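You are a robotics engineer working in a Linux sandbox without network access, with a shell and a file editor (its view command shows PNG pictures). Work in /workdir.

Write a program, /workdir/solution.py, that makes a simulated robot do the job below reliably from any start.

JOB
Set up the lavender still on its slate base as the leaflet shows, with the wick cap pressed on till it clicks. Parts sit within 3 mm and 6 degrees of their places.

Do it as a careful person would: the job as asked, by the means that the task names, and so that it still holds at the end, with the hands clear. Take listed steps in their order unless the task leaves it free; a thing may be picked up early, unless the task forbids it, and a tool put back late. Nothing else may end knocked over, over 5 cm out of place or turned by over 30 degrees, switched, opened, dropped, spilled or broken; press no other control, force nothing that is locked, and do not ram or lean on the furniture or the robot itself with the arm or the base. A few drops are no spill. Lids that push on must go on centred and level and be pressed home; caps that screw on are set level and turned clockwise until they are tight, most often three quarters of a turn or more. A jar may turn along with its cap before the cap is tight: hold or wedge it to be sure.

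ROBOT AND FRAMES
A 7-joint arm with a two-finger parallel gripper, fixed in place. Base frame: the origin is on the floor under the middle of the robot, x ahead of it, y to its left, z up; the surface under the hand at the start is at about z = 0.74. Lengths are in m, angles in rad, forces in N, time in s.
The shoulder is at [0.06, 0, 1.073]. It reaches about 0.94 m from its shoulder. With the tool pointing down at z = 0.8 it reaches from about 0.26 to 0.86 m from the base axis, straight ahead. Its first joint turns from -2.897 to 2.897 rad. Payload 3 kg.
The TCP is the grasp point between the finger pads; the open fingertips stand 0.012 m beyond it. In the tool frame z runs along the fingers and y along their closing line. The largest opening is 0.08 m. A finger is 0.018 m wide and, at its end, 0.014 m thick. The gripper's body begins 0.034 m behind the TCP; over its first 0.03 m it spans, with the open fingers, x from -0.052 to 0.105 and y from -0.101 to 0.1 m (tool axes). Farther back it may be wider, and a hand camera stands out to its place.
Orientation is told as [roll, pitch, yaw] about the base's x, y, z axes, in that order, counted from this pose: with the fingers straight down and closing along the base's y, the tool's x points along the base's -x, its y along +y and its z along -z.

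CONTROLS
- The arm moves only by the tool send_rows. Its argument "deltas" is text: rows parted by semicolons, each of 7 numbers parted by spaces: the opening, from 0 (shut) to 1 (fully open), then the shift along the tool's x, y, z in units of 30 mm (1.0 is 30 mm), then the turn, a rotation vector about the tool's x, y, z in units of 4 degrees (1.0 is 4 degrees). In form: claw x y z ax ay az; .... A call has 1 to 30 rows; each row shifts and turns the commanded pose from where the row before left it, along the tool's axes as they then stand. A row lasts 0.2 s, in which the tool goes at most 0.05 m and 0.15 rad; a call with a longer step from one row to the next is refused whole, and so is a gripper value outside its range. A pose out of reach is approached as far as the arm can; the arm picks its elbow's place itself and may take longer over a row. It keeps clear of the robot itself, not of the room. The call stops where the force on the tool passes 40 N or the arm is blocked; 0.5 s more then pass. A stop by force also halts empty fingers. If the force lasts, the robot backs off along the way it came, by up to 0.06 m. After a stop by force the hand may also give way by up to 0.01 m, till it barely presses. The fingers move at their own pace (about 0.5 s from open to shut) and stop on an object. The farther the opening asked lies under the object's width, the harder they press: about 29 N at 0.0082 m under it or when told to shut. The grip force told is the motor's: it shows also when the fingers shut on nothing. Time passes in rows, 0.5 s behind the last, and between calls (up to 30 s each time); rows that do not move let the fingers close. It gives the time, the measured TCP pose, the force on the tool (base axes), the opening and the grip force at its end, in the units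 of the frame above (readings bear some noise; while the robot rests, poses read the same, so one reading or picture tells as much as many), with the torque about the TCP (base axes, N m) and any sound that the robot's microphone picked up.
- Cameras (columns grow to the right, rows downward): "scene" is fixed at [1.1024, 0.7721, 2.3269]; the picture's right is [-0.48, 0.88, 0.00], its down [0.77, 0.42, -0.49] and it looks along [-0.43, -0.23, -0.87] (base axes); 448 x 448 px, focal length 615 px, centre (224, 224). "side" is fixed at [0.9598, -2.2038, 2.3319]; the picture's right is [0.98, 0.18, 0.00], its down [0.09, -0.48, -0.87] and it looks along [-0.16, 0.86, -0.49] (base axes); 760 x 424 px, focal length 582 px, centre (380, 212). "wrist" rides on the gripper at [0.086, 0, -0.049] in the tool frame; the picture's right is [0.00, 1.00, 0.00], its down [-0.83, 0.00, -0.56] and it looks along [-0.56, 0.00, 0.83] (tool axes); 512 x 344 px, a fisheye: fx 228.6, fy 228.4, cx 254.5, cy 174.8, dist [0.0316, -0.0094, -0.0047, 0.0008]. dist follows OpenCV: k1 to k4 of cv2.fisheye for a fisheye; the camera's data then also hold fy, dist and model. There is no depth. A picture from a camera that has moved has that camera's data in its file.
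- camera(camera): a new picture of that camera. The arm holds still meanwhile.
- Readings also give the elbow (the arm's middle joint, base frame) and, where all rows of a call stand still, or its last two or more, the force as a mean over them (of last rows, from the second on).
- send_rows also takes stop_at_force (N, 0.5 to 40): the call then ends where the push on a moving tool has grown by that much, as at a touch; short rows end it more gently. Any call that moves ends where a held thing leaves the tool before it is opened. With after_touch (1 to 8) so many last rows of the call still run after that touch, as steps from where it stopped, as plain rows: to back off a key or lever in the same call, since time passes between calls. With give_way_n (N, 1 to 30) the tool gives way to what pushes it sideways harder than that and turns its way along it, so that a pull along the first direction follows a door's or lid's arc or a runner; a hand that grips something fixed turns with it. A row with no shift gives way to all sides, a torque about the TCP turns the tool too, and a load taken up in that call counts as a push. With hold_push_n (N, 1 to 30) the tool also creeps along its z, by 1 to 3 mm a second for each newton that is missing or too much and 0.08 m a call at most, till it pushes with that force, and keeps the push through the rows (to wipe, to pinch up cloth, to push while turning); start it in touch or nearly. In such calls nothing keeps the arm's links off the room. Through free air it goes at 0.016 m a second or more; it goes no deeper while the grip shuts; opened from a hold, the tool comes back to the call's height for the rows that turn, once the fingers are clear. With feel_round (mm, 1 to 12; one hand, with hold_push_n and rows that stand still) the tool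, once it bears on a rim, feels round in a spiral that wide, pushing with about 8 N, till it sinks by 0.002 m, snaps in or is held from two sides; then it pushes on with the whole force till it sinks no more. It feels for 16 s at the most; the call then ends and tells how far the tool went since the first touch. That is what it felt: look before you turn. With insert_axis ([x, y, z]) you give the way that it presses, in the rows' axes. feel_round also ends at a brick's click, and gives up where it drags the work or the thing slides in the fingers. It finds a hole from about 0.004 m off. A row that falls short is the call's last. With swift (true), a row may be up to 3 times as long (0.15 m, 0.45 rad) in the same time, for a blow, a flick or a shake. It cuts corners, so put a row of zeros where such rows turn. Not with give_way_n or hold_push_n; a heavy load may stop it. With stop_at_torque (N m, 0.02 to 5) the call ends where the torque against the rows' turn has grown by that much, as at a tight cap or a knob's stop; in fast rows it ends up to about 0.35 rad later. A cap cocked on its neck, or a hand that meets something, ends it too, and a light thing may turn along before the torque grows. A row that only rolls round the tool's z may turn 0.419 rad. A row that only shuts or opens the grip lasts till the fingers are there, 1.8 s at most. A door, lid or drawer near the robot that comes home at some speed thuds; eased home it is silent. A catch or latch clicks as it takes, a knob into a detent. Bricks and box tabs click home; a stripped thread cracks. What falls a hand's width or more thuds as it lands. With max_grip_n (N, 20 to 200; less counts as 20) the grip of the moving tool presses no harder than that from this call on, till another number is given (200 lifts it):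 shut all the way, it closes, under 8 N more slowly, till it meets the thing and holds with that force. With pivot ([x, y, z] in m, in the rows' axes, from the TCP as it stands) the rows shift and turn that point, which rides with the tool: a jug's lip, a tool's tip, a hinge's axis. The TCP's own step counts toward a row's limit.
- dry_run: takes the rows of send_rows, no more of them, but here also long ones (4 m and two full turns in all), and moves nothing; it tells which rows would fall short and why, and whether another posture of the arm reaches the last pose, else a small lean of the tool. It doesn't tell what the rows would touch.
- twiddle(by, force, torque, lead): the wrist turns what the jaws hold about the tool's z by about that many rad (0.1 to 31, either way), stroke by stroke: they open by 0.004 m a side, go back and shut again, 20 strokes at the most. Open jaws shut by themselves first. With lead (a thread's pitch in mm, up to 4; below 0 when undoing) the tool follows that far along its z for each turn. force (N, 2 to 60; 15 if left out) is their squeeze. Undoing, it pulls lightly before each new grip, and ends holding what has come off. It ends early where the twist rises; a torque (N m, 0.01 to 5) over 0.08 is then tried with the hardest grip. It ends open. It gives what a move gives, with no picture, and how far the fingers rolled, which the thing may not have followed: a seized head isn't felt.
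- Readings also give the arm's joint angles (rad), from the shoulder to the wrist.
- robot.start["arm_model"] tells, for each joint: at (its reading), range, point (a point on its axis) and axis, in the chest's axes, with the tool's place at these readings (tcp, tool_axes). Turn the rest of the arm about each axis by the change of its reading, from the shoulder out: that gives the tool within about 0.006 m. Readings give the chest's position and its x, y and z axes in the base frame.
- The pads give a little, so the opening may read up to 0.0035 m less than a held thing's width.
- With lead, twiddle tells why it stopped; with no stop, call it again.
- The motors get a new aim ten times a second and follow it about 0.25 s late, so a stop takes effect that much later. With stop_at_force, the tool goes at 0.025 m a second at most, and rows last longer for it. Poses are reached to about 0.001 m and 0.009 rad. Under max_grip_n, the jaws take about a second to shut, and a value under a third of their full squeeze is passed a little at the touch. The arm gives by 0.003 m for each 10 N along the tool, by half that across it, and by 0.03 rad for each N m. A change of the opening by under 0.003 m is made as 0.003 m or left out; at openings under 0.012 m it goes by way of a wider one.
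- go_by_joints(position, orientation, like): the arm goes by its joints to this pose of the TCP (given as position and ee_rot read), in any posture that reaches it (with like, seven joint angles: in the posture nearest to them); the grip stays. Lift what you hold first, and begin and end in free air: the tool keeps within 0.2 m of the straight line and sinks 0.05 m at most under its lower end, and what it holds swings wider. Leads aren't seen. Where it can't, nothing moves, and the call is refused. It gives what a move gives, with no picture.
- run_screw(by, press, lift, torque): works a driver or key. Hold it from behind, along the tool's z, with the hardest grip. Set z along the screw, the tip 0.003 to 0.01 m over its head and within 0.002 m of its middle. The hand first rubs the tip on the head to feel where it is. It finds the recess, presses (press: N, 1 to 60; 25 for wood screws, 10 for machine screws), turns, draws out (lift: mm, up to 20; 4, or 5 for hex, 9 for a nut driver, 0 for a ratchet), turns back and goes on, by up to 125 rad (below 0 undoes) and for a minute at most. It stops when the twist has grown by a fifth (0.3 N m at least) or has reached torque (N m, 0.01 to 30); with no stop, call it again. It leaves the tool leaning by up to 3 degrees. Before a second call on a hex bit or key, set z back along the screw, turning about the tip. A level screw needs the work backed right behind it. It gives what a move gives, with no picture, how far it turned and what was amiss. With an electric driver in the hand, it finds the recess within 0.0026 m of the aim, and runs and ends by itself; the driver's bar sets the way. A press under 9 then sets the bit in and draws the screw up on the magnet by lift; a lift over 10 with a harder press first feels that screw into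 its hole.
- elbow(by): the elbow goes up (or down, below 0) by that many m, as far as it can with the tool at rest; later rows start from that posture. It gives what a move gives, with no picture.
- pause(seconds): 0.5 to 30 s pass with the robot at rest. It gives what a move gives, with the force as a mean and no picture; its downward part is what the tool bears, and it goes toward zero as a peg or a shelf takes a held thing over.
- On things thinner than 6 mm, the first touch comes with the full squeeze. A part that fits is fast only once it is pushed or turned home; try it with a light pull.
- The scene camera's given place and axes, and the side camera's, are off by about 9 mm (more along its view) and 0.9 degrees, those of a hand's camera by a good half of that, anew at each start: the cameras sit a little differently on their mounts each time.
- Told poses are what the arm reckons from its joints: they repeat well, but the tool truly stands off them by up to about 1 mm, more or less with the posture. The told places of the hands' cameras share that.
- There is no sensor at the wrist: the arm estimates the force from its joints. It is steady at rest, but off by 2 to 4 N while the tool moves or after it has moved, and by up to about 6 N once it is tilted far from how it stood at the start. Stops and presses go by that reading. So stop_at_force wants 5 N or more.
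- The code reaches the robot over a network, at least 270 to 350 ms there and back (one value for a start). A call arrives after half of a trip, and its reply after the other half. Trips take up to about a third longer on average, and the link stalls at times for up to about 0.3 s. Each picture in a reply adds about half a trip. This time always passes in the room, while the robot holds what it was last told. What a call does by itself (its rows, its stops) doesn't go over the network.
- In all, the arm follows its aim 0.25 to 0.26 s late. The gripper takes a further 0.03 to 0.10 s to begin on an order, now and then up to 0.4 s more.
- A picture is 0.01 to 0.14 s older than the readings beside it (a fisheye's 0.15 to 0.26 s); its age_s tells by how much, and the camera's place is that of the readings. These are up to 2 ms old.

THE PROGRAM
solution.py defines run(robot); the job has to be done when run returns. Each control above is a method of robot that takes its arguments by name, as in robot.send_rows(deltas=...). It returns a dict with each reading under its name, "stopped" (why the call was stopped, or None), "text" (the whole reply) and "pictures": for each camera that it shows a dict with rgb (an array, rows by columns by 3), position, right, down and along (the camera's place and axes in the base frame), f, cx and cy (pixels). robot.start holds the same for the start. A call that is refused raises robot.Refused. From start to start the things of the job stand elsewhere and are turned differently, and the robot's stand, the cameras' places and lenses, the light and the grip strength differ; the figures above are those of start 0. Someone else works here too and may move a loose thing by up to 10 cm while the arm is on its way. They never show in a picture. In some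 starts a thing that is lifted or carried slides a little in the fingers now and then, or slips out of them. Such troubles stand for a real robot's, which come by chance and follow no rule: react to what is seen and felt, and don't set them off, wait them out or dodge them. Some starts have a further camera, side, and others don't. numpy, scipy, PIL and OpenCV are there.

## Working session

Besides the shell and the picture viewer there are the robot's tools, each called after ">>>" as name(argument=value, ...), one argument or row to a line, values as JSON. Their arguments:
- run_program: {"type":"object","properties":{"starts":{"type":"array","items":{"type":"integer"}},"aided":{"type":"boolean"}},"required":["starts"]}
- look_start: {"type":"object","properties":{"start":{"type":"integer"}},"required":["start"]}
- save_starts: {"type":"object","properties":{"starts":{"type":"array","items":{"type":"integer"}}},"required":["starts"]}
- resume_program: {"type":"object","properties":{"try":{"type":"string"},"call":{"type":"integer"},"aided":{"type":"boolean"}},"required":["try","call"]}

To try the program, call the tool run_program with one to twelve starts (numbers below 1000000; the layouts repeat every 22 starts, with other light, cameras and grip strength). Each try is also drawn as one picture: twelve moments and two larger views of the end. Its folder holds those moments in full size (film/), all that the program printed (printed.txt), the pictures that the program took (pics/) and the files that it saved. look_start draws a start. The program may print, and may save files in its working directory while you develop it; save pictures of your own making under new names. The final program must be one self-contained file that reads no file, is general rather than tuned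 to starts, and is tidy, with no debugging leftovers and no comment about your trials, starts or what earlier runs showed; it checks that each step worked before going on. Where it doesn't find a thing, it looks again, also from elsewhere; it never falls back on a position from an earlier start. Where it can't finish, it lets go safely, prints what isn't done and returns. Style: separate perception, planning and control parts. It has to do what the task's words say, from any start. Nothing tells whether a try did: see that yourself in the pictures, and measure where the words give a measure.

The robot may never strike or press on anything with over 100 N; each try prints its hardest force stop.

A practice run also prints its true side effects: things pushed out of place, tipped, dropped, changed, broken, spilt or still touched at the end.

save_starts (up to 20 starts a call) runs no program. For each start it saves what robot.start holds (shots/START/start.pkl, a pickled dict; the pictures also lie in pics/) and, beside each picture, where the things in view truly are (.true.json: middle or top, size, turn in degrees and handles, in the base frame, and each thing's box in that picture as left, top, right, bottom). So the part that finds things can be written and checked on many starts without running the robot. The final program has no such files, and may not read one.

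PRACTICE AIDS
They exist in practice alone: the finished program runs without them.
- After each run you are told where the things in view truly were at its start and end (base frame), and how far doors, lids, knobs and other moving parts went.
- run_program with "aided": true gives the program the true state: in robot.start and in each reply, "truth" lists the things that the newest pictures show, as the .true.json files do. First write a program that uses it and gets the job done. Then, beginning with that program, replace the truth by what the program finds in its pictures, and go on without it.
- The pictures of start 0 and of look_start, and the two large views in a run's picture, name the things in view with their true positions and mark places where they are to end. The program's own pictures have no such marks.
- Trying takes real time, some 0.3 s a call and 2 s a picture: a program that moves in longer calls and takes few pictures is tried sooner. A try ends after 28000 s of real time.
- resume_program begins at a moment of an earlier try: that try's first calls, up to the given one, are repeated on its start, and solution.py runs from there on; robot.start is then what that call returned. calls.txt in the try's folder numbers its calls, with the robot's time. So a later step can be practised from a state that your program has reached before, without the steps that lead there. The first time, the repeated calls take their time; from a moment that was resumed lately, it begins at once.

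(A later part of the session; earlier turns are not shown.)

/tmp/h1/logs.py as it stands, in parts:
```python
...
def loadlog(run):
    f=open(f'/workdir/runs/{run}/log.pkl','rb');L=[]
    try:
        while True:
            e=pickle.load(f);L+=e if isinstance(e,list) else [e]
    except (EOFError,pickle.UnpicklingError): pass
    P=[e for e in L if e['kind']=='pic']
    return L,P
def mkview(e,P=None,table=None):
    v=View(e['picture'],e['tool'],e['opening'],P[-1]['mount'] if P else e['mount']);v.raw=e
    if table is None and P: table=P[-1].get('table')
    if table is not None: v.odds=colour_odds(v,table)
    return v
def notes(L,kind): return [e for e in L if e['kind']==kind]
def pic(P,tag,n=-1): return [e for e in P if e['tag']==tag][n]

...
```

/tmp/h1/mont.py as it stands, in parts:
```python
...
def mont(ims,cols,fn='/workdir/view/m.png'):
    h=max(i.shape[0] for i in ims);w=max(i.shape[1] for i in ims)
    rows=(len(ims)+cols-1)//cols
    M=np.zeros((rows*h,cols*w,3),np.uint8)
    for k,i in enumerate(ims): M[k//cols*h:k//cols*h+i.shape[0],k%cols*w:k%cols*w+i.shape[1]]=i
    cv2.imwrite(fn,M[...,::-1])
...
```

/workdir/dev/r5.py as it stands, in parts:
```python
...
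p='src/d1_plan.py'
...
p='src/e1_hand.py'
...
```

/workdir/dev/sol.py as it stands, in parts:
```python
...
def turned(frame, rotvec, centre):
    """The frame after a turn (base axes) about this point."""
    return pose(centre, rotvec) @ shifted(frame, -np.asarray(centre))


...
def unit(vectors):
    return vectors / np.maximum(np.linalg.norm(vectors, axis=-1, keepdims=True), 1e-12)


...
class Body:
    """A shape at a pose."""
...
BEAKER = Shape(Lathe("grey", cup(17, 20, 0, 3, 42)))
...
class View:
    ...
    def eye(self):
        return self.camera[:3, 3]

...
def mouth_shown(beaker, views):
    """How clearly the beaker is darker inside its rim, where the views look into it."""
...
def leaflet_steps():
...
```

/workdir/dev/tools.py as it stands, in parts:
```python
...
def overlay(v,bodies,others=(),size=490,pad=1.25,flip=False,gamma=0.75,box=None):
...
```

```bash
cd /workdir/dev; cat > s25.py <<'E'
from logs import *
L,P=loadlog('023_start38');e=[e for e in L if e['kind']=='stray'][0];b=Body(BEAKER,e['body'])
V=[mkview(x,P) for x in P[22:27]]
fl=Body(BEAKER,b.frame@turned(np.eye(4),(0,np.pi,0),BEAKER.middle))
for v in V: print(mouth_shown(b,[v]),mouth_shown(fl,[v]),unit(v.eye-b.middle)@b.frame[:3,2])
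ims=[lab(overlay(v,[b],size=300,pad=1.5,gamma=1),i) for i,v in enumerate(V)]
up=Body(BEAKER,notes(L,'look')[1]['body'])
ims+=[lab(overlay(mkview(P[20],P),[up],size=300,pad=1.5,gamma=1),'standing')]
m=[e for e in notes(L,'measure') if e['step']=='beaker'][0];sl=[e for e in notes(L,'slate') if e['step']=='beaker'][-1]['slate'];st=leaflet_steps()[1]
ims+=[lab(overlay(mkview(P[32],P),[Body(BEAKER,sl@st.place@m['off'])],size=300,pad=1.5,gamma=1),'upside down')]
L2,P2=loadlog('023_start39');m=[e for e in notes(L2,'measure') if e['step']=='beaker'][0];sl=[e for e in notes(L2,'slate') if e['step']=='beaker'][-1]['slate']
ims+=[lab(overlay(mkview(pic([p for p in P2 if p['step']=='beaker'],'measure'),P2),[Body(BEAKER,sl@st.place@m['off'])],size=300,pad=1.5,gamma=1),'right')]
mont(ims,4)
E
python s25.py; sed -n 283,294p ../runs/023_start47/log.txt | cut -c1-170
```

```text
0.041879957387620396 0.0 0.6301853069970439
0.009307162927599422 0.0 0.31300192879468514
0.0 0.0 -0.10564205687956889
-0.005403638039219828 0.0 0.2410332738633653
0.01152214894233955 0.0 0.30604654476506793
   pic 45 take 452MB
shut [leg 5] held=[0.1, 0.7, 55.0]/[0.2, 180.0, -0.6] shown=0.63
   c197 t403.5 n9  p[0.1562, 0.4958, 0.8644] F[-1.5, 1.2, 1.7] w0.0135 g31.8 mean force: [-1.61, 1.15, 1.75]
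   c198 t407.9 n17  p[0.4321, 0.4238, 0.8425] F[-1.2, 0.6, 0.6] w0.0135 g31.8 mean force: [-1.03, 0.71, 0.45]
   pic 46 check_load 452MB
load [leg 5] held=[0.1, 0.0, 55.0]/[0.2, 180.0, -0.6] kept=0.556 merit=0.556 slid=[0.0, 0.2, -0.2]/[-0.3, 0.3, -0.0] most=0.486
slate [leg 5] slate=[429.3, 462.3, 740.5]/[0.0, 0.0, -47.9] was=[429.2, 462.2, 740.5]/[0.0, 0.0, -47.9] shown=0.981
   c200 t410.2 n1 {'stop_at_force': 8} p[0.4325, 0.4238, 0.83] F[-1.4, 2.0, 1.0] w0.0135 g31.6 
   c201 t411.4 n1 {'stop_at_force': 8} p[0.4321, 0.4236, 0.8212] F[-1.4, 2.0, 0.0] w0.0135 g32.6 
   c202 t412.5 n1 {'stop_at_force': 8} p[0.4328, 0.4235, 0.8163] F[-1.0, 2.0, 0.5] w0.0135 g32.1 
   c203 t414.7 n8 {'stop_at_force': 6} p[0.4325, 0.4231, 0.8028] F[-1.7, 1.7, 0.8] w0.0135 g31.5 stops so far: 1, the hardest at 40 N | stopped in row 7: the force on the
sunk [leg 5] proud=0.223 miss=[-0.0, -0.5, 0.2]
```

View /workdir/view/m.png

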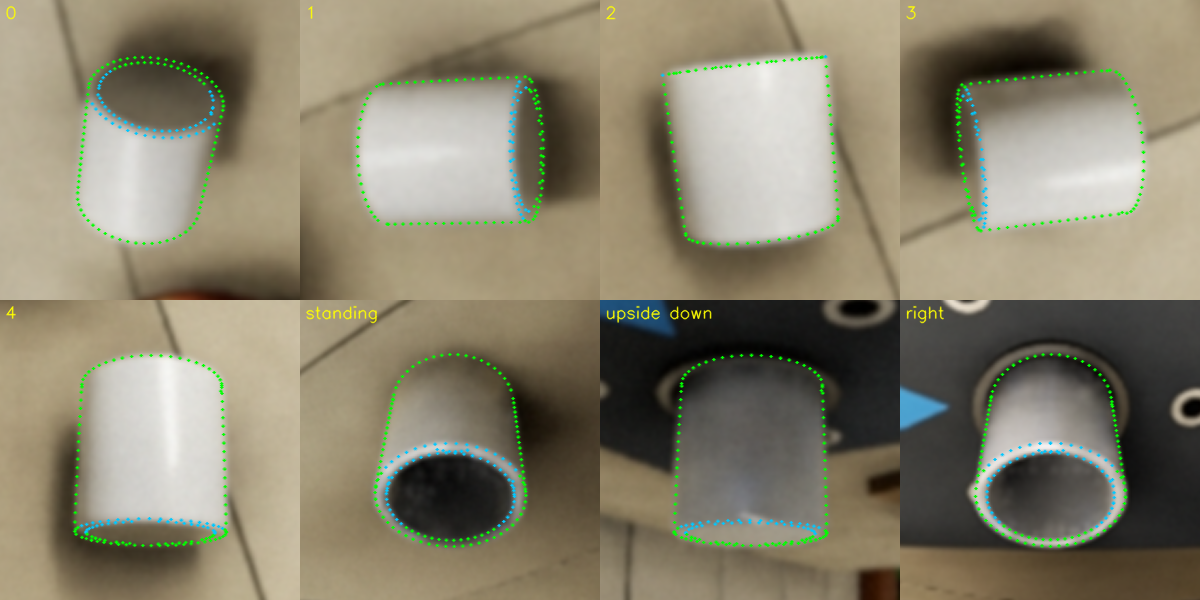

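```bash
cd /workdir/dev; wc -l src/*; cat build.sh; cat src/f1_job*
```

```text
   125 src/a_base.py
   300 src/b1_shapes.py
    84 src/b2_parts.py
   154 src/c1_see.py
    26 src/c2_cal.py
   258 src/c3_find.py
   432 src/c4_scene.py
   303 src/d1_plan.py
   152 src/d2_parts.py
   128 src/d3_choice.py
   179 src/e1_hand.py
   463 src/f1_job.py
    43 src/g_dev.py
  2647 total
cd /workdir; cat $(ls dev/src/*.py | LC_ALL=C sort) > dev/sol.py


# ======================================================================================
# The job
# ======================================================================================

class Scout:
    """Carries the camera about to find things."""

    SURVEY_HEIGHT = 1.05
    # Azimuth (degrees) and distance from the shoulder.
    SURVEY_STOPS = [(0, 0.40), (24, 0.40), (48, 0.40), (72, 0.40), (96, 0.40),
                    (92, 0.62), (70, 0.62), (48, 0.62), (26, 0.62), (4, 0.62)]
    SURVEY_STRETCH = (0.4, 0.4), 0.6
    # Over a spot: drawn in by, twist, pitch.
    CALIBRATION_STOPS = [(0.03, -1.4, 0), (0, 0, 0.35), (0.05, 0, -0.15),
                         (0, 1.5, 0), (0, 3.0, 0), (0, 3.0, -0.3)]
    ROUND_STOPS = [(0, -1.4, 0), (0.02, 0, 0), (0, 1.5, 0), (0, 3.0, 0)]
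    # Where a stop is hard to reach: higher by, leaning outward by, drawn in by.
    MAKESHIFTS = np.array(list(itertools.product(
        (0, 0.04, 0.08, 0.12), (0, 0.15, 0.3, 0.45), (0, -0.05, 0.05, 0.1))))

    def __init__(self, station):
        self.station, self.scene, self.surveys = station, station.scene, 0

    def views_from(self, tools):
        station, views = self.station, []
        station.hand.set_fingers(Hand.SPAN)
        for tool in tools:
            path = station.route(tool)
            try:
                if path is not None:
                    station.hand.travel(path)
                    views.append(station.camera.look())
            except Blocked:
                station.hand.withdraw()
        return views

    def survey(self):
        """Views of the whole table, from other places each time."""
        aside, twist = [(0, 0), (10, 0.7), (-8, -0.7)][self.surveys % 3]
        self.surveys += 1
        arm, height = self.station.arm, self.SURVEY_HEIGHT
        return self.views_from(arm.tool_at(np.radians(azimuth + aside), distance, height, twist)
                               for azimuth, distance in self.SURVEY_STOPS)

    def look_round(self, spot, stops=ROUND_STOPS):
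        """Close views of a spot from all sides. Where the arm needs it, the hand stays
        higher, leans outward or stands off the spot."""
        arm, scene, tools = self.station.arm, self.scene, []
        azimuth, distance = arm.polar(pose(spot) @ DOWN)[:2]
        tops = [body.cloud()[:, 2].max() for body in scene.near(pose(spot))
                if body.shape is not LEAFLET]
        height = max(0.16, max(tops, default=0) + 0.045 - scene.level)
        costs = np.abs(self.MAKESHIFTS) @ [10, 2, 10]
        for drawn_in, twist, pitch in stops:
            options = []
            for rise, lean, off in self.MAKESHIFTS:
                back = drawn_in + off + (height + rise) * np.tan(lean)
                options.append(arm.tool_at(azimuth, distance - back, scene.level + height + rise,
                                           twist, -lean * np.sin(twist),
                                           pitch - lean * np.cos(twist)))
            tools.append(options[np.argmin(0.4 * arm.solve(options)[0] + costs)])
        return self.views_from(tools)

    def explore(self):
        """Finds the slate, calibrates the camera on it and finds the parts."""
        camera, scene = self.station.camera, self.scene
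        for _ in range(4):
            scene.slate, scene.fixtures = None, []
            views = self.survey()
            camera.learn_colours(views)
            if self.find_base(views) and self.calibrate(views):
                break
        else:
            raise Trouble("the slate wasn't found")
        found = scene.take_stock(views, *self.SURVEY_STRETCH) or self.follow_leads([])
        if not (found or any(self.search() for _ in range(3))):
            raise Trouble(f"not to be found: {', '.join(step.name for step in scene.missing())}")

    def find_base(self, views):
        scene = self.scene
        volume = ColourVolume(views, *self.SURVEY_STRETCH, scene.level)
        scene.slate = find_slate(volume, views)
        if scene.slate:
            scene.fixtures += filter(None, [find_leaflet(volume, views, [scene.slate])])
        return scene.slate

    def calibrate(self, earlier_views):
        views = self.look_round(self.scene.slate.middle, self.CALIBRATION_STOPS)
        camera, slate = self.station.camera, self.scene.slate
        for _ in range(3):
            mount, slate, spread = calibrate(views, slate)
            dev_note("cal", spread=spread, mount=mount, slate=slate.frame)  # DEV
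            camera.remount(mount if spread < 2 else CAMERA_MOUNT, views + earlier_views)
        self.scene.slate = slate
        return spread < 0.35

    def examine(self, spot, visited):
        visited.append(spot[:2])
        views = self.look_round(spot)
        self.scene.inspect_near(views, spot)
        return bool(views) and self.scene.take_stock(views, spot, 0.22)

    def follow_leads(self, visited):
        """Looks closer at the likeliest spots not yet visited, till all is accounted for."""
        for _ in range(3):
            lead, _ = best_of(fit for fit in self.scene.leads if all(
                np.linalg.norm(fit[0].middle[:2] - spot) > 0.05 for spot in visited))
            if lead is None:
                return False
            if self.examine(lead.middle, visited):
                return True
        return False

    def search(self, spot=None):
        """Looks round the spot and then, while something is missing, all over the table.
        Tells whether everything is accounted for."""
        scene, visited = self.scene, []
        scene.leads, scene.hunches = [], []
        return (spot is not None and (self.examine(spot, visited) or self.follow_leads(visited))
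                or scene.take_stock(self.survey(), *self.SURVEY_STRETCH)
                or self.follow_leads(visited) or scene.go_by_hunches())


class Fitter:
    """Takes parts and sets them down. The load is the held part in the tool's frame."""

    SEATED = 1.8 * MM

    def __init__(self, station):
        self.station, self.hand, self.scene = station, station.hand, station.scene
        self.look = station.camera.look
        self.transfer, self.load, self.load_as_taken = None, None, None

    # ---- Taking a part -------------------------------------------------------------------

    def line_up(self, plan):
        """Brings the hand over the part of the transfer that `plan` gives and finds the part
        there exactly. Where it turns out to be turned or shifted, plans again."""
        scene, turn = self.scene, np.pi
        for _ in range(5):
            self.transfer = transfer = plan()
            if transfer is None:
                raise Trouble("there is no way to take the part")
            expected, grip = transfer.body, transfer.grip
            self.hand.set_fingers(grip.opening)
            self.station.go(grip.backed_off(transfer.tool(expected)))
            if not (expected.stands and expected.shape in (RING, COIL)):
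                turn = 0.12
            views, others = [self.look()], scene.near(expected.frame, expected)
            body, quality = settle(expected, views, 6 * MM, others, turn)
            if quality < 0.55:
                body, quality = best_of([(body, quality), settle(expected, views, 14 * MM, others)])
            dev_note("look", body=body, was=expected, quality=quality, grip=grip.tool, cost=transfer.cost, to=transfer.step and transfer.step.name)  # DEV
            if quality < PLAUSIBLE:
                raise Trouble("a part isn't where it was", expected.middle)
            body = trued(body, views, others)
            scene.loose[scene.loose.index(expected)] = transfer.body = body
            if (angle_between(expected.frame, body.frame) < 0.1
                    and gap(expected.frame, body.frame) < 7 * MM):
                return transfer
            turn = 0.12
        raise Trouble("a part can't be made out", expected.middle)

    def take(self):
        hand, transfer = self.hand, self.transfer
        body, grip = transfer.body, transfer.grip
        goal = transfer.tool(body)
        way = goal[:3, :3] @ grip.way
        hand.approach(goal, np.array([40, 22, 8, 0]) * MM, way)
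        if gap(hand.tool, goal) > 2.5 * MM or not hand.grasp(grip.width):
            hand.set_fingers(grip.opening)
            hand.withdraw(way=way)
            raise Blocked("the fingers didn't get hold of a part", body.middle)
        view = self.look()
        self.scene.forget(body)
        held = inverse(view.tool) @ body.frame @ transfer.turn
        dev_note("shut", held=held, shown=refine(body, [view], IN_SEAT)[1])  # DEV
        centred = (inverse(grip.tool) - held)[1, 3]
        self.load = self.load_as_taken = Body(body.shape, shifted(held, (0, centred, 0)))
        hand.withdraw()

    # ---- Setting it down -----------------------------------------------------------------

    def check_load(self, touched):
        view = self.look()
        self.load = fit_load(self.load, view, self.scene.near(view.tool), touched)
        return view

    def carry(self, target, depth, again):
        """Brings the load over the target. Gives a view from there."""
        self.station.go(raised(target @ inverse(self.load.frame), depth + HEADROOM), self.load)
        return self.check_load(touched=again)

    def slate_in(self, view, *in_front):
        scene = self.scene
        slate, shown = refine(scene.slate, [view], ON_TABLE, [*in_front, *scene.built()])
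        dev_note("slate", slate=slate, was=scene.slate, shown=shown)  # DEV
        if shown < 0.45:
            raise Trouble("the slate isn't where it was", scene.slate.middle)
        if gap(slate.frame, scene.slate.frame) > 1.5 * MM:
            scene.slate = slate
        return slate

    def insert(self, target, depth, feel):
        """Lowers the load into its seat at the target. Gives how far it then stands proud,
        or how far a push made it slip past the seat. A push would only tilt the pipe."""
        hand, goal = self.hand, target @ inverse(self.load.frame)

        def proud():
            return (hand.tool @ self.load.frame - target)[2, 3]

        if (hand.approach(goal, depth + np.array([16, 8, 2.5]) * MM)
                and not hand.sink((hand.tool - goal)[2, 3] + 8 * MM)):
            self.load = self.load_as_taken
            dev_note("sunk", touched=False)  # DEV
            return np.inf
        dev_note("sunk", proud=proud() * 1000, miss=(hand.tool @ self.load.frame - target)[:3, 3])  # DEV
        if proud() > self.SEATED:
            self.check_load(touched=True)
        if proud() <= self.SEATED:
            return proud()
        if self.load.shape is not PIPE:
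            hand.press(10)
            dev_note("pushed", proud=proud() * 1000)  # DEV
        if proud() > self.SEATED and feel:
            hand.press(10, rows=5, feel_round=4)
            dev_note("felt", proud=proud() * 1000, text=hand.reading["text"])  # DEV
        return abs(proud())

    def hover(self, target):
        """Lowers the load to a target at which it is to touch nothing."""
        goal = target @ inverse(self.load.frame)
        return 0.0 if self.hand.approach(goal, np.array([24, 16, 11, 5, 0]) * MM) else np.inf

    def install(self):
        scene, hand, step = self.scene, self.hand, self.transfer.step
        turn = inverse(raised(scene.slate.frame @ step.place, step.drop)) @ self.transfer.target
        place = scene.seat(step) @ turn
        for attempt in range(3):
            view = self.carry(scene.slate.frame @ place, step.depth, again=attempt > 0)
            slate = self.slate_in(view, Body(step.shape, view.tool @ self.load.frame))
            if step.drop:
                proud = self.hover(raised(slate.frame @ place, step.drop))
            else:
                proud = self.insert(slate.frame @ place, step.depth, feel=attempt > 0)
            if (proud < np.clip(0.4 * step.depth, 3 * MM, 4.5 * MM)
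                    or step.shape is CAP and hand.heard_click):
                break
            hand.withdraw(step.depth + HEADROOM)
        else:
            raise Trouble(f"the {step.name} won't go in", slate.middle)
        hand.let_go(self.transfer.grip)
        scene.placed[step.name] = Body(step.shape, place)
        if not step.drop and (proud > self.SEATED and step.shape is not CAP
                              or self.measure(step) > SITS_WELL):
            raise Trouble(f"the {step.name} may sit badly", (slate.frame @ place)[:3, 3])

    def set_down(self, target, anyway=False):
        """Sets the load down on the table or in a holder; it has to be found again."""
        for attempt in range(3):
            if attempt:
                self.hand.withdraw(SETTING_DEPTH + HEADROOM)
            self.carry(target, SETTING_DEPTH, again=attempt > 0)
            if self.insert(target, SETTING_DEPTH, feel=attempt > 0) < 6 * MM:
                break
        else:
            if not anyway:
                raise Blocked("a part can't be set down there", target[:3, 3])
        self.hand.let_go(self.transfer.grip)
        self.scene.last_rests[self.load.shape].append(target)

    # ---- Finishing and checking a step ---------------------------------------------------

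    def measure(self, step):
        """The placed part, as a view from where the hand is shows it."""
        scene, view = self.scene, self.look()
        slate, others = self.slate_in(view), scene.built(step.name)
        part = Body(step.shape, slate.frame @ scene.placed[step.name].frame)
        part, _ = search(part, [view], shifts_within(3 * MM if step.drop else MM, 0.5 * MM), others)
        part, shown = refine(part, [view], IN_SEAT, others)
        part = trued(part, [view], others)
        dev_note("measure", off=inverse(slate.frame @ step.place) @ part.frame, shown=shown, misfit=misfit(part.frame, slate.frame @ scene.aim(step), step.shape))  # DEV
        if shown < LEAST_SHOWN[step.shape] or step.drop and colour_share(part, [view], others) < 0.5:
            raise Trouble(f"the {step.name} isn't seen in its place", part.middle)
        scene.placed[step.name] = Body(step.shape, inverse(slate.frame) @ part.frame)
        return misfit(part.frame, slate.frame @ scene.aim(step), step.shape)

    def stance_over(self, step, height, opening, frame=None):
        """Brings the hand over a placed part, or over another frame on the slate. Gives the
        pose at which the lowest edge of the fingertips is at this height on its axis."""
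        frame = self.scene.placed[step.name].frame if frame is None else frame
        part = Body(step.shape, self.scene.slate.frame @ frame)
        grips = [Grip(tool, opening - 14 * MM, upward(tool))
                 for pitch in np.radians(range(-32, 33, 8))
                 for tool in [pose(height * UP) @ tip(pitch) @ DOWN
                              @ pose((9 * MM * np.sign(pitch), 0, -12 * MM))]]
        planner = self.station.planner(step.name)
        transfer = planner.transfer([part], grips, part.frame @ part.shape.turns())
        if transfer is None:
            raise Trouble(f"the {step.name} can't be reached")
        self.hand.set_fingers(opening)
        self.station.go(raised(transfer.tool(part), 30 * MM))
        return transfer.tool(part)

    def touch(self, goal):
        hand = self.hand
        if hand.approach(goal, np.array([16, 8, 3]) * MM) and hand.sink(8 * MM):
            return
        hand.withdraw()
        raise Trouble("the fingertips didn't meet the part where it should be")

    def press_home(self, step):
        """Presses on the cap, to both sides of its wick, till it clicks."""
        hand = self.hand
        self.touch(self.stance_over(step, 18 * MM, 12.5 * MM))
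        for force in (12, 18, 22, 26, 30):
            if hand.heard_click:
                break
            hand.press(force)
        dev_note("pressed", clicked=hand.heard_click, force=force)  # DEV
        hand.withdraw()
        if not hand.heard_click:
            raise Trouble(f"the {step.name} didn't click")

    def centre(self, step):
        """Slides a part that was let fall to the middle of its place with a light touch."""
        scene = self.scene
        goal = self.stance_over(step, step.shape.high[2], 0)
        self.touch(goal)
        off = (scene.placed[step.name].frame - step.place)[:3, 3] * [1, 1, 0]
        self.hand.press(4, -scene.slate.frame[:3, :3] @ off)
        self.hand.withdraw()
        self.hand.set_fingers(Hand.SPAN)

    def topple(self, step):
        """Tips a part that fell on its side onto its foot, by a stroke over the edge that
        stands out of the seat."""
        scene, hand = self.scene, self.hand
        axis = scene.placed[step.name].frame[:3, 2]
        beside = shifted(step.place, 38 * MM * axis)
        start = raised(self.stance_over(step, step.depth + 4 * MM, 0, beside), -2 * MM)
        end = shifted(start, -44 * MM * scene.slate.frame[:3, :3] @ axis)
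        if hand.approach(start, np.array([16, 8, 3, 0]) * MM):
            hand.follow(straight(start, end, 3 * MM), stop_at_force=6)
        hand.withdraw()
        hand.set_fingers(Hand.SPAN)
        scene.placed[step.name] = Body(step.shape, step.place)

    def finish(self, step):
        """Does what is left to do for a part that has been placed."""
        if step.shape is CAP and not self.hand.heard_click:
            self.press_home(step)
        if step.drop:
            if tilt_of(self.scene.placed[step.name].frame) > 1:
                self.topple(step)
            for allowed in (0.6, 0.6, 0.7, SITS_WELL, SITS_WELL):
                if self.measure(step) < allowed:
                    return
                self.centre(step)
            raise Trouble(f"the {step.name} sits badly")


class Job:
    """Takes the leaflet's steps in their order and deals with what goes wrong."""

    ROUNDS_A_STEP = 12

    def __init__(self, robot):
        self.station = Station(robot)
        self.scout, self.fitter = Scout(self.station), Fitter(self.station)
        self.hand, self.scene = self.station.hand, self.station.scene
        self.strategy = Strategy(self.station.arm, self.scene, self.hand)
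        self.looked_ahead = False

    def undone(self):
        return [step for step in self.scene.steps if step.name not in self.scene.finished]

    def move_part(self, plan):
        """One transfer, as `plan` gives it. If it fails, the part goes back to where it was."""
        fitter = self.fitter
        try:
            transfer = fitter.line_up(plan)
            fitter.take()
            if transfer.step:
                fitter.install()
            else:
                fitter.set_down(transfer.target)
                self.scout.search(apply(transfer.target, transfer.body.shape.middle))
        except Trouble as trouble:
            if isinstance(trouble, Blocked):
                self.strategy.shunned.append(fitter.transfer)
            if self.hand.held_width:
                self.hand.withdraw(30 * MM)
                fitter.set_down(transfer.body.frame @ transfer.turn, anyway=True)
                self.scene.loose.append(transfer.body)
            body = fitter.transfer and fitter.transfer.body
            if body in self.scene.loose and not body.stands:
                self.scene.forget(body)
            raise

    def look_ahead(self):
        """Before the still grows tall, moves a part out from behind it."""
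        body = self.strategy.part_walled_in()
        self.looked_ahead = body is None or self.strategy.aside(body) is None
        if not self.looked_ahead:
            self.move_part(lambda: self.strategy.aside(self.scene.loose_near(body)))

    def advance(self):
        """Finishes a part that has been placed, or else moves the next one."""
        undone = self.undone()
        step = next((step for step in undone if step.name in self.scene.placed), undone[0])
        if step.name in self.scene.placed:
            self.fitter.finish(step)
            self.scene.finished.add(step.name)
            self.strategy.shunned.clear()
        elif step.shape is LEG and not self.looked_ahead:
            self.look_ahead()
        else:
            self.move_part(lambda: self.strategy.next_transfer(step))
        if not self.undone():
            self.scout.search(self.scene.slate.middle)

    def run(self):
        self.scout.explore()
        rounds = Counter()
        while self.undone():
            name = self.undone()[0].name
            DEV["step"] = name  # DEV
            dev_state(self)  # DEV
            rounds[name] += 1
            if rounds[name] > self.ROUNDS_A_STEP:
                raise Trouble(f"the {name} has been tried often enough")
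            try:
                self.advance()
            except Trouble as trouble:
                print(f"At the {name}: {trouble}.")
                dev_note("trouble", what=str(trouble), tool=self.hand.tool)  # DEV
                dev_scene(self.scene, "before")  # DEV
                spot = self.hand.tool[:3, 3] if trouble.spot is None else trouble.spot
                self.step_back(40 * MM)
                self.scout.search(spot)

    def step_back(self, height=0.1):
        """Sets down whatever is still held, and takes the hand away."""
        hand = self.hand
        if hand.held_width:
            hand.sink(hand.tool[2, 3] - self.scene.level)
            hand.set_fingers(hand.width + 14 * MM)
        hand.withdraw(height)


def run(robot):
    DEV["on"] = True; DEV["start"] = {k: v for k, v in robot.start.items() if k in ("arm_model", "chest position")}  # DEV
    job = Job(robot)
    for part in (job.run, job.step_back):
        try:
            part()
        except (Trouble, robot.Refused) as trouble:
            print(f"Stopped: {trouble}.")
    undone = [step.name for step in job.undone()]
    print(f"Not done: {', '.join(undone)}." if undone else "The still is set up.")
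```

```bash
cd /workdir/dev; cat src/c4_scene*
```

```text
ON_TABLE = [2 * MM, 2 * MM, 0, 0, 0, 0.005]
IN_SEAT = [2 * MM, 2 * MM, 0.3 * MM, 0.005, 0.005, 0.05]
IN_HAND = [2 * MM, MM, 2 * MM, 0.02, 0.03, 0.04]
ANY_WAY = [4 * MM, 4 * MM, 4 * MM, 0.12, 0.12, 0.12]
SITS_WELL = 0.8
CLOSE_BY = 0.09
FLAT_TOP = 18 * MM
# The least share of its outline that a picture shows of a part that sits in its place.
LEAST_SHOWN = defaultdict(lambda: 0.55, {COIL: 0.35, CARTRIDGE: 0.35, PIPE: 0.62})


def fit_freely(body, views, others, reach=6 * MM):
    """Fits a body that may have shifted and tilted a little in any way."""
    guess, _ = search(body, views, shifts_within(reach, 1.5 * MM, rise=reach), others)
    return refine(guess, views, ANY_WAY, others, reaches=(5, 4, 3, 2, 1.5, 1.5))


def trued(body, views, others=()):
    """Only its spoke tells exactly how the coil is turned: it runs along the streaks of light
    and shade that the views show there. Other bodies stay as they are."""
    if body.shape is not COIL:
        return body
    axis = np.linspace(*SPOKE, 70)[8:-18] * MM
    frames = [body.frame @ spin(turn) for turn in np.radians(np.arange(-12, 12.1, 0.5))]
    sharpness = np.zeros(len(frames))
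    for view in views:
        seen = view.sees(apply(body.frame, axis + 3.5 * MM * UP), [body, *others])
        for index, frame in enumerate(frames if seen.mean() > 0.5 else []):
            line = apply(frame, axis[seen])
            across = unit(np.cross(line[-1] - line[0], view.eye - line))
            strip = line + np.linspace(-5, 5, 26)[:, None, None] * MM * across
            slopes = np.diff(sample(view.rgb, view.project(strip)), axis=0)
            slopes /= np.hypot(np.linalg.norm(slopes, axis=2, keepdims=True), 12)
            sharpness[index] += np.sum(slopes.mean(1) ** 2)
    if sharpness.max() <= 1.3 * np.median(sharpness):
        return body
    return Body(COIL, frames[sharpness.argmax()])


def turned_in_hand(load):
    """Frames to which the load may have turned: about the closing line, a ring also about
    its own axis, and the pipe round the stretch that is held."""
    frames, twists = [load.frame], np.radians(range(-4, 5, 2))
    if load.shape is RING:
        frames = [load.frame @ spin(twist) for twist in twists]
    if load.shape is PIPE:
        spine = apply(load.frame, PIPE.solids[0].spine.data)
        first, second = spine[np.linalg.norm(spine[:-1], axis=1).argmin():][:2]
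        frames = [turned(load.frame, twist * unit(second - first), first) for twist in twists]
    return [tip(pitch) @ frame for frame in frames for pitch in np.radians(range(-8, 9, 2))]


def fit_load(load, view, others, touched):
    """Where the view shows the load, which may have slid or turned between the pads. A load
    that hangs under them hardly turns unless it has touched something."""
    local = copy.copy(view)
    local.tool, local.camera = np.eye(4), inverse(view.tool) @ view.camera
    others = [Body(other.shape, inverse(view.tool) @ other.frame) for other in others]
    down = -upward(view.tool)
    steadiness = 0.008 if touched or load.shape in (RING, PIPE) else 0.04

    def doubt(body):
        """How unusual such a slide is."""
        slide = body.frame @ inverse(load.frame)
        shift = slide[:3, 3] / MM
        drop, aside = shift @ down, abs(np.cross(shift, down)[1])
        return (0.002 * abs(drop) + 0.02 * max(-drop, 0) + 0.008 * aside
                + steadiness * abs(np.degrees(rotvec_of(slide)[1])))

    def weighed(guess):
        body, shown = refine(guess, [local], IN_HAND, others, reaches=(3, 3, 2, 2, 1.5, 1.5))
        merit = 0.6 * shown + 0.4 * search(body, [local], np.zeros((1, 3)), others)[1]
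        return body, merit - doubt(body) - 0.03 * (guess is not load)

    along_pads = grid(np.arange(-9, 9.1, 0.7), [0], np.arange(-4, 12.1, 0.7)).reshape(-1, 3) * MM
    finds = [search(Body(load.shape, frame), [local], along_pads, others)
             for frame in turned_in_hand(load)]
    finds = sorted(finds, key=lambda find: doubt(find[0]) - find[1])[:7]
    finds += [search(load, [local], np.outer(np.arange(depth, depth + 10, 0.5), down) * MM, others)
              for depth in (1.5, 11.5, 21.5)]
    fits = [weighed(guess) for guess in (load, *(body for body, _ in finds))]
    body, merit = best_of(fits)  # DEV
    body = trued(best_of(fits)[0], [local], others)
    dev_note("load", held=load, kept=fits[0][1], merit=merit, slid=body.frame @ inverse(load.frame), most=body.farthest_from(load) * 1000)  # DEV
    return body if body.farthest_from(load) > 1.6 * MM else load


def misfit(frame, place, shape):
    """How far a part is from its place, as a share of what the job allows."""
    off = inverse(place) @ frame
    yaw = wrapped(yaw_of(off), shape.period) if shape.period else 0
    distance = np.linalg.norm(apply(off, shape.middle) - shape.middle)
    return max(distance / (3 * MM), np.hypot(tilt_of(off), yaw) / np.radians(6))


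def in_sight(body, views, others):
    """The views that show enough of the body's outline to judge it by."""
    near = [view for view in nearest_views(views, body, 4)
            if np.linalg.norm(view.eye - body.middle) < 0.5]
    return [view for view in near if Outline(view, body, others).outer.sum() > 30]


def rests_of(shape):
    """The shape in each way that it may come to rest, on the table or on something flat."""
    if shape is LEG:
        standing = [laid_out(LEG).frame]
    else:
        standing = [upright(height * UP) for height in (0, FLAT_TOP) if shape is not PIPE]
    lying = [raised(rest, height) for rest in shape.fallen_rests() for height in (0, FLAT_TOP)]
    return [Body(shape, frame) for frame in standing + lying]


def fit_colours(body, views):
    """Shifts and turns the body in any way till the views show its colours best."""
    shape, random = body.shape, np.random.default_rng(0)
    picks = {colour: random.choice(np.flatnonzero(shape.colours == colour), 60)
             for colour in np.unique(shape.colours)}
    for spread in (1, 0.8, 0.6, 0.4, 0.3, 0.2):
        changes = spread * random.normal(size=(400, 6)) * np.repeat([6 * MM, 0.22], 3)
        frames = np.array([body.moved(change).frame for change in changes])
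        scores = np.zeros(len(frames))
        for (colour, pick), view in itertools.product(picks.items(), views):
            points, normals = (vectors[pick] @ frames[:, :3, :3].swapaxes(1, 2)
                               for vectors in (shape.points, shape.normals))
            points += frames[:, None, :3, 3]
            facing = np.sum(normals * unit(view.eye - points), -1) > 0
            odds = sample(view.odds[colour], view.project(points))
            weight = np.sqrt(np.mean(shape.colours == colour))
            scores += weight * (odds * facing).sum(1) / (facing.sum(1) + 1)
        body = body.moved(changes[np.argsort(-scores)[:12]].mean(0))
    return body


def propped(body, views, others):
    """The best fit near this body that needn't rest flat; it counts a little less."""
    views = nearest_views(views, body, 4)

    def weighed(frame):
        fitted, shown = fit_freely(Body(body.shape, frame), views, others, reach=4 * MM)
        return fitted, shown * np.sqrt(colour_share(fitted, views, others)) - 0.08

    fits = [weighed(body.frame), weighed(fit_colours(body, views).frame)]
    if body.shape in (RING, COIL):
        rolls = np.arange(0.5, body.shape.period, 0.5)
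        fits += [weighed(fits[1][0].frame @ spin(roll)) for roll in rolls]
    return best_of(fits + [weighed(best_of(fits)[0].frame @ spin(roll)) for roll in (-0.2, 0, 0.2)])


def mouth_shown(beaker, views):
    """How clearly the beaker is darker inside its rim, where the views look into it."""
    circle = heading(np.linspace(0, 2 * np.pi, 16, endpoint=False))
    marks = apply(beaker.frame, (np.array([18.5, 13])[:, None, None] * circle + 42 * UP) * MM)
    evidence = 0.0
    for view in nearest_views(views, beaker, 4):
        rim, inside = tint(sample(view.rgb, view.project(marks)))[..., 0].mean(1)
        looking_in = max(unit(view.eye - marks[0, 0]) @ beaker.frame[:3, 2], 0)
        evidence += (rim - inside - 0.12) * looking_in
    return evidence


def right_way_round(beaker, views):
    """The beaker's outline is nearly the same from either end, so its mouth has to tell."""
    flipped = Body(BEAKER, beaker.frame @ turned(np.eye(4), (0, np.pi, 0), BEAKER.middle))
    return max(beaker, flipped, key=lambda way: mouth_shown(way, views))


def is_possible(body, others):
    """The models of the slate and the holders have no holes, so a part may stand in those."""
    return not any(body.runs_into(other) for other in around(body.frame, others)
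                   if not (other.shape in (SLATE, RACK, STAND) and tilt_of(body.frame) < 0.15))


def stray_fits(volume, views, shape, others, seeds):
    """Fits for a part that may have fallen or been moved. `seeds` are frames worth trying."""
    flat = [body for body in others if body.shape in (SLATE, RACK)]
    bodies = [Body(shape, frame) for frame in seeds]
    for rest in rests_of(shape):
        is_raised = rest.footprint[0, 2] > 5 * MM
        bodies += [body for body in volume.candidates(rest, 30, [])
                   if any(base.covers(body.middle[None])[0] for base in flat) == is_raised][:4]
    fits = [weigh(body, views, around(body.frame, others)) for body in bodies]
    fits = [(body, quality * (0.88 if tilt_of(body.frame) > 2.4 else 1)) for body, quality in fits]
    best = []
    for body, quality in sorted(fits, key=lambda fit: -fit[1]):
        if any(np.linalg.norm(body.middle - other.middle) < shape.extent for other, _ in best):
            continue
        options = [(body, quality)]
        if len(best) < 3 and 0.12 < quality < 0.72 and len(nearest_views(views, body, 2)) == 2:
            options.append(propped(body, views, around(body.frame, others)))
        options = [fit for fit in options if is_possible(fit[0], others)]
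        if options:
            best.append(best_of(options))
    return [(right_way_round(body, views) if shape is BEAKER else body, quality)
            for body, quality in best]


class Scene:
    """What is known of the things on the table. Placed parts count from the slate."""

    def __init__(self, steps):
        self.steps, self.slate, self.ground = steps, None, None
        self.fixtures, self.loose, self.placed, self.finished = [], [], {}, set()
        self.rack_holes, self.last_rests = [], defaultdict(list)
        self.leads, self.hunches = [], []

    @property
    def level(self):
        return self.slate.frame[2, 3] if self.slate else TABLE_LEVEL

    def built(self, *without):
        return [Body(part.shape, self.slate.frame @ part.frame)
                for name, part in self.placed.items() if name not in without]

    def bodies(self, *without):
        """All that is known, except these loose bodies and the parts placed in these steps."""
        known = [self.slate, *self.fixtures, *self.loose, *self.built(*without)]
        return [body for body in known if body not in (None, *without)]

    def near(self, frame, *without):
        return around(frame, self.bodies(*without))

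    def loose_near(self, body):
        """The loose body that now stands for this one."""
        return min((other for other in self.loose if other.shape is body.shape),
                   key=lambda other: gap(other.frame, body.frame))

    def missing(self):
        """The steps whose parts are neither in their places nor known to lie about."""
        stock, missing = Counter(body.shape for body in self.loose), []
        for step in self.steps:
            stock[step.shape] -= step.name not in self.placed
            if step.name not in self.placed and stock[step.shape] < 0:
                missing.append(step)
        return missing

    def open_steps(self, shape):
        """The steps for parts of this shape whose places are empty and ready."""
        return [step for step in self.steps if step.shape is shape and step.name not in self.placed
                and all(name in self.placed for name in step.supports)]

    def empty_holders(self, shape):
        """The frames in which a part that can't stand by itself can be put away. The coil's
        socket holds the pipe by its long end, whichever way the other end points."""
        holders = self.rack_holes if shape is LEG else []
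        if shape is PIPE:
            holders = [body.frame for body in self.fixtures if body.shape is STAND]
            yaws = yaw_of(self.slate.frame) + np.radians(range(45, 316, 15))
            holders += [upright(body.frame[:3, 3] + 72 * MM * UP, yaw) @ pose(-DROP * MM)
                        for body in self.built() if body.shape is COIL for yaw in yaws]
        return [frame for frame in holders
                if not any(body.stands and gap(body.frame, frame) < 10 * MM for body in self.loose)]

    def seat(self, step):
        """The step's place, moved along with what it rests on where that stands clearly off."""
        places = {other.name: other.place for other in self.steps}
        offsets = [(self.placed[name].frame - places[name])[:3, 3] * [1, 1, 0]
                   for name in step.supports]
        offset = np.mean(offsets or [np.zeros(3)], 0)
        return shifted(step.place, unit(offset) * max(np.linalg.norm(offset) - 0.7 * MM, 0))

    def aim(self, step):
        """What a placed part is judged against. The cap centres itself on the burner."""
        return self.seat(step) if step.shape is CAP else step.place

    def forget(self, body):
        """Stops counting on a loose body, but keeps its frame as one worth trying."""
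        self.loose.remove(body)
        self.last_rests[body.shape].append(body.frame)

    def take_stock(self, views, middle, reach):
        """Brings the loose things up to date with views of a stretch of the table. Tells
        whether everything is accounted for; if not, `leads` holds fits to look at closely."""
        volume = ColourVolume(views, middle, reach, self.level)
        if not self.still_there(self.slate, views):
            slate = find_slate(volume, views)
            if slate is None:
                return False
            self.slate = slate
        self.fixtures = [body for body in self.fixtures
                         if body.shape is RACK or self.still_there(body, views)]
        if not self.fixture(LEAFLET):
            self.fixtures += filter(None, [find_leaflet(volume, views, [self.slate])])
        for body in [body for body in self.loose if not self.still_there(body, views)]:
            self.forget(body)
        if self.ground is None:
            self.find_laid_out(volume, views)
        else:
            for step in self.missing():
                self.find_stray(step.shape, views, middle, reach)
        wanted = [step.shape for step in self.missing()]
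        wanted += [PIPE_IN_STAND] * (PIPE in wanted)
        self.leads = [fit for fit in self.leads if fit[0].shape in wanted and fit[1] > WORTH_A_LOOK
                      and is_possible(fit[0], self.loose)]
        dev_scene(self)  # DEV
        return not wanted

    def inspect_near(self, views, spot):
        """Measures the placed parts near a spot that nothing stands over, from the top down."""
        slate = self.still_there(self.slate, views)
        if slate is None:
            return
        dev_note("slate2", slate=slate, was=self.slate, most=slate.farthest_from(self.slate) * 1000)  # DEV
        if slate.farthest_from(self.slate) > MM:
            self.slate = slate
        for step in reversed(self.steps):
            if (step.name in self.placed and not self.is_covered(step)
                    and level_gap(self.slate.frame @ step.place, pose(spot)) < 2 * CLOSE_BY):
                self.inspect(step, views)

    def is_covered(self, step):
        """Whether another placed part rests on this one or stands over it."""
        return any(step.name in other.supports
                   or (level_gap(other.place, step.place) < MM
                       and other.place[2, 3] > step.place[2, 3])
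                   for other in self.steps if other.name in self.placed)

    def fixture(self, shape):
        return next((body for body in self.fixtures if body.shape is shape), None)

    def still_there(self, body, views):
        """The body as the views show it, if they do. None if they show that it is gone."""
        others = self.bodies(body)
        views = in_sight(body, views, others)
        seen, quality = settle(body, views, 3 * MM, others) if len(views) > 1 else (body, 1.0)
        if quality < 0.5: dev_note("doubt", shape=_names()[body.shape], body=body, quality=quality)  # DEV
        return seen if quality > PLAUSIBLE else None

    def inspect(self, step, views):
        """Measures a placed part. One that sits badly counts as loose again; one that isn't
        there counts as missing."""
        part = Body(step.shape, self.slate.frame @ self.placed[step.name].frame)
        others, finished = self.near(part.frame, step.name), step.name in self.finished
        views = in_sight(part, views, others)
        if len(views) < 2:
            return
        if step.drop:
            self.inspect_fallen(step, views, others)
            return
        (seated, seated_shown), (free, free_shown) = (refine(part, views, IN_SEAT, others),
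                                                      fit_freely(part, views, others))
        seen = trued(free if free_shown > seated_shown + 0.1 else seated, views, others)
        off = misfit(seen.frame, self.slate.frame @ self.aim(step), step.shape)
        dev_note("inspect", name=step.name, seated_shown=seated_shown, free_shown=free_shown, off=off, part=inverse(self.slate.frame @ step.place) @ seen.frame)  # DEV
        if max(seated_shown, free_shown) < (0.25 if finished else LEAST_SHOWN[step.shape]):
            self.unplace(step)
        elif off > (1.0 if finished else SITS_WELL):
            self.unplace(step)
            self.loose.append(seen)
        else:
            frame = shifted(part.frame, seen.middle - part.middle)
            self.placed[step.name] = Body(step.shape, inverse(self.slate.frame) @ frame)

    def inspect_fallen(self, step, views, others):
        """A part that was let fall into its place may stand there or lie on its side."""
        place, lying = self.slate.frame @ step.place, step.shape.resting(tip(np.pi / 2))
        seen, quality = best_of(
            settle(Body(step.shape, frame), views, 6 * MM, others, turn=np.pi / 2)
            for frame in (place, place @ lying, place @ spin(np.pi) @ lying))
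        dev_note("fallen", quality=quality, part=inverse(place) @ seen.frame)  # DEV
        if quality < PLAUSIBLE:
            self.unplace(step)
            return
        self.placed[step.name] = Body(step.shape, inverse(self.slate.frame) @ seen.frame)
        if misfit(seen.frame, place, step.shape) > 1:
            self.finished.discard(step.name)

    def unplace(self, step):
        del self.placed[step.name]
        self.finished.discard(step.name)

    def set_stand(self, frame):
        self.fixtures = [body for body in self.fixtures if body.shape is not STAND]
        self.fixtures.append(Body(STAND, frame))

    def find_laid_out(self, volume, views):
        """Looks for the parts as they stand at the start."""
        wanted = [PIPE_IN_STAND if step.shape is PIPE else step.shape for step in self.missing()]
        found, doubtful = find_parts(volume, views, wanted, self.bodies())
        self.leads += doubtful
        for body in found:
            if body.shape is PIPE_IN_STAND:
                self.set_stand(body.frame)
                body = Body(PIPE, body.frame)
            self.loose.append(body)
        if not self.missing():
            self.rack_holes = [body.frame for body in self.loose if body.shape is LEG]
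            legs = np.array(self.rack_holes)[:, :2, 3]
            x, y = np.linalg.svd(legs - legs.mean(0))[2][0]
            self.fixtures.append(Body(RACK, upright((*legs.mean(0), self.level), np.arctan2(y, x))))
            self.ground = np.array([body.middle[:2] for body in self.bodies()])

    def find_stray(self, shape, views, middle, reach):
        """Looks for a missing part, wherever and however it lies. Only a good fit near the
        middle of the views is taken; poorer ones there are kept as hunches."""
        known = [body for body in self.bodies() if body.shape is not STAND]
        views = [unexplained(view, known) for view in views]
        volume = ColourVolume(views, middle, reach, self.level)
        seeds = [self.slate.frame @ step.place for step in self.open_steps(shape)]
        seeds += self.last_rests[shape][-3:] + self.rack_holes * (shape is LEG)
        if shape is PIPE:
            for body in find_parts(volume, views, [PIPE_IN_STAND], known)[0]:
                self.set_stand(body.frame)
                seeds.append(body.frame)
        fits = stray_fits(volume, views, shape, self.bodies(), seeds)
        close = [fit for fit in fits if np.linalg.norm(fit[0].middle[:2] - middle[:2]) < CLOSE_BY]
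        dev_note("stray", shape=_names()[shape], body=best_of(fits)[0], quality=best_of(fits)[1], close=best_of(close)[1], middle=np.array(middle))  # DEV
        body, quality = best_of(close)
        if quality > CERTAIN:
            self.accept(body)
        else:
            self.leads += fits
            self.hunches += close

    def accept(self, body):
        """Counts a part that was found as placed if it is in a place of its kind, else as loose."""
        for step in self.open_steps(body.shape):
            off = misfit(body.frame, self.slate.frame @ step.place, body.shape)
            if off < (2 if step.drop else SITS_WELL):
                self.placed[step.name] = Body(body.shape, inverse(self.slate.frame) @ body.frame)
                return
        self.loose.append(body)

    def go_by_hunches(self):
        """Takes the best hunches for the missing parts. Tells whether none is missing then."""
        for step in self.missing():
            body, quality = best_of(fit for fit in self.hunches if fit[0].shape is step.shape
                                    and is_possible(fit[0], self.loose))
            if quality > SURE:
                self.accept(body)
        return not self.missing()
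```

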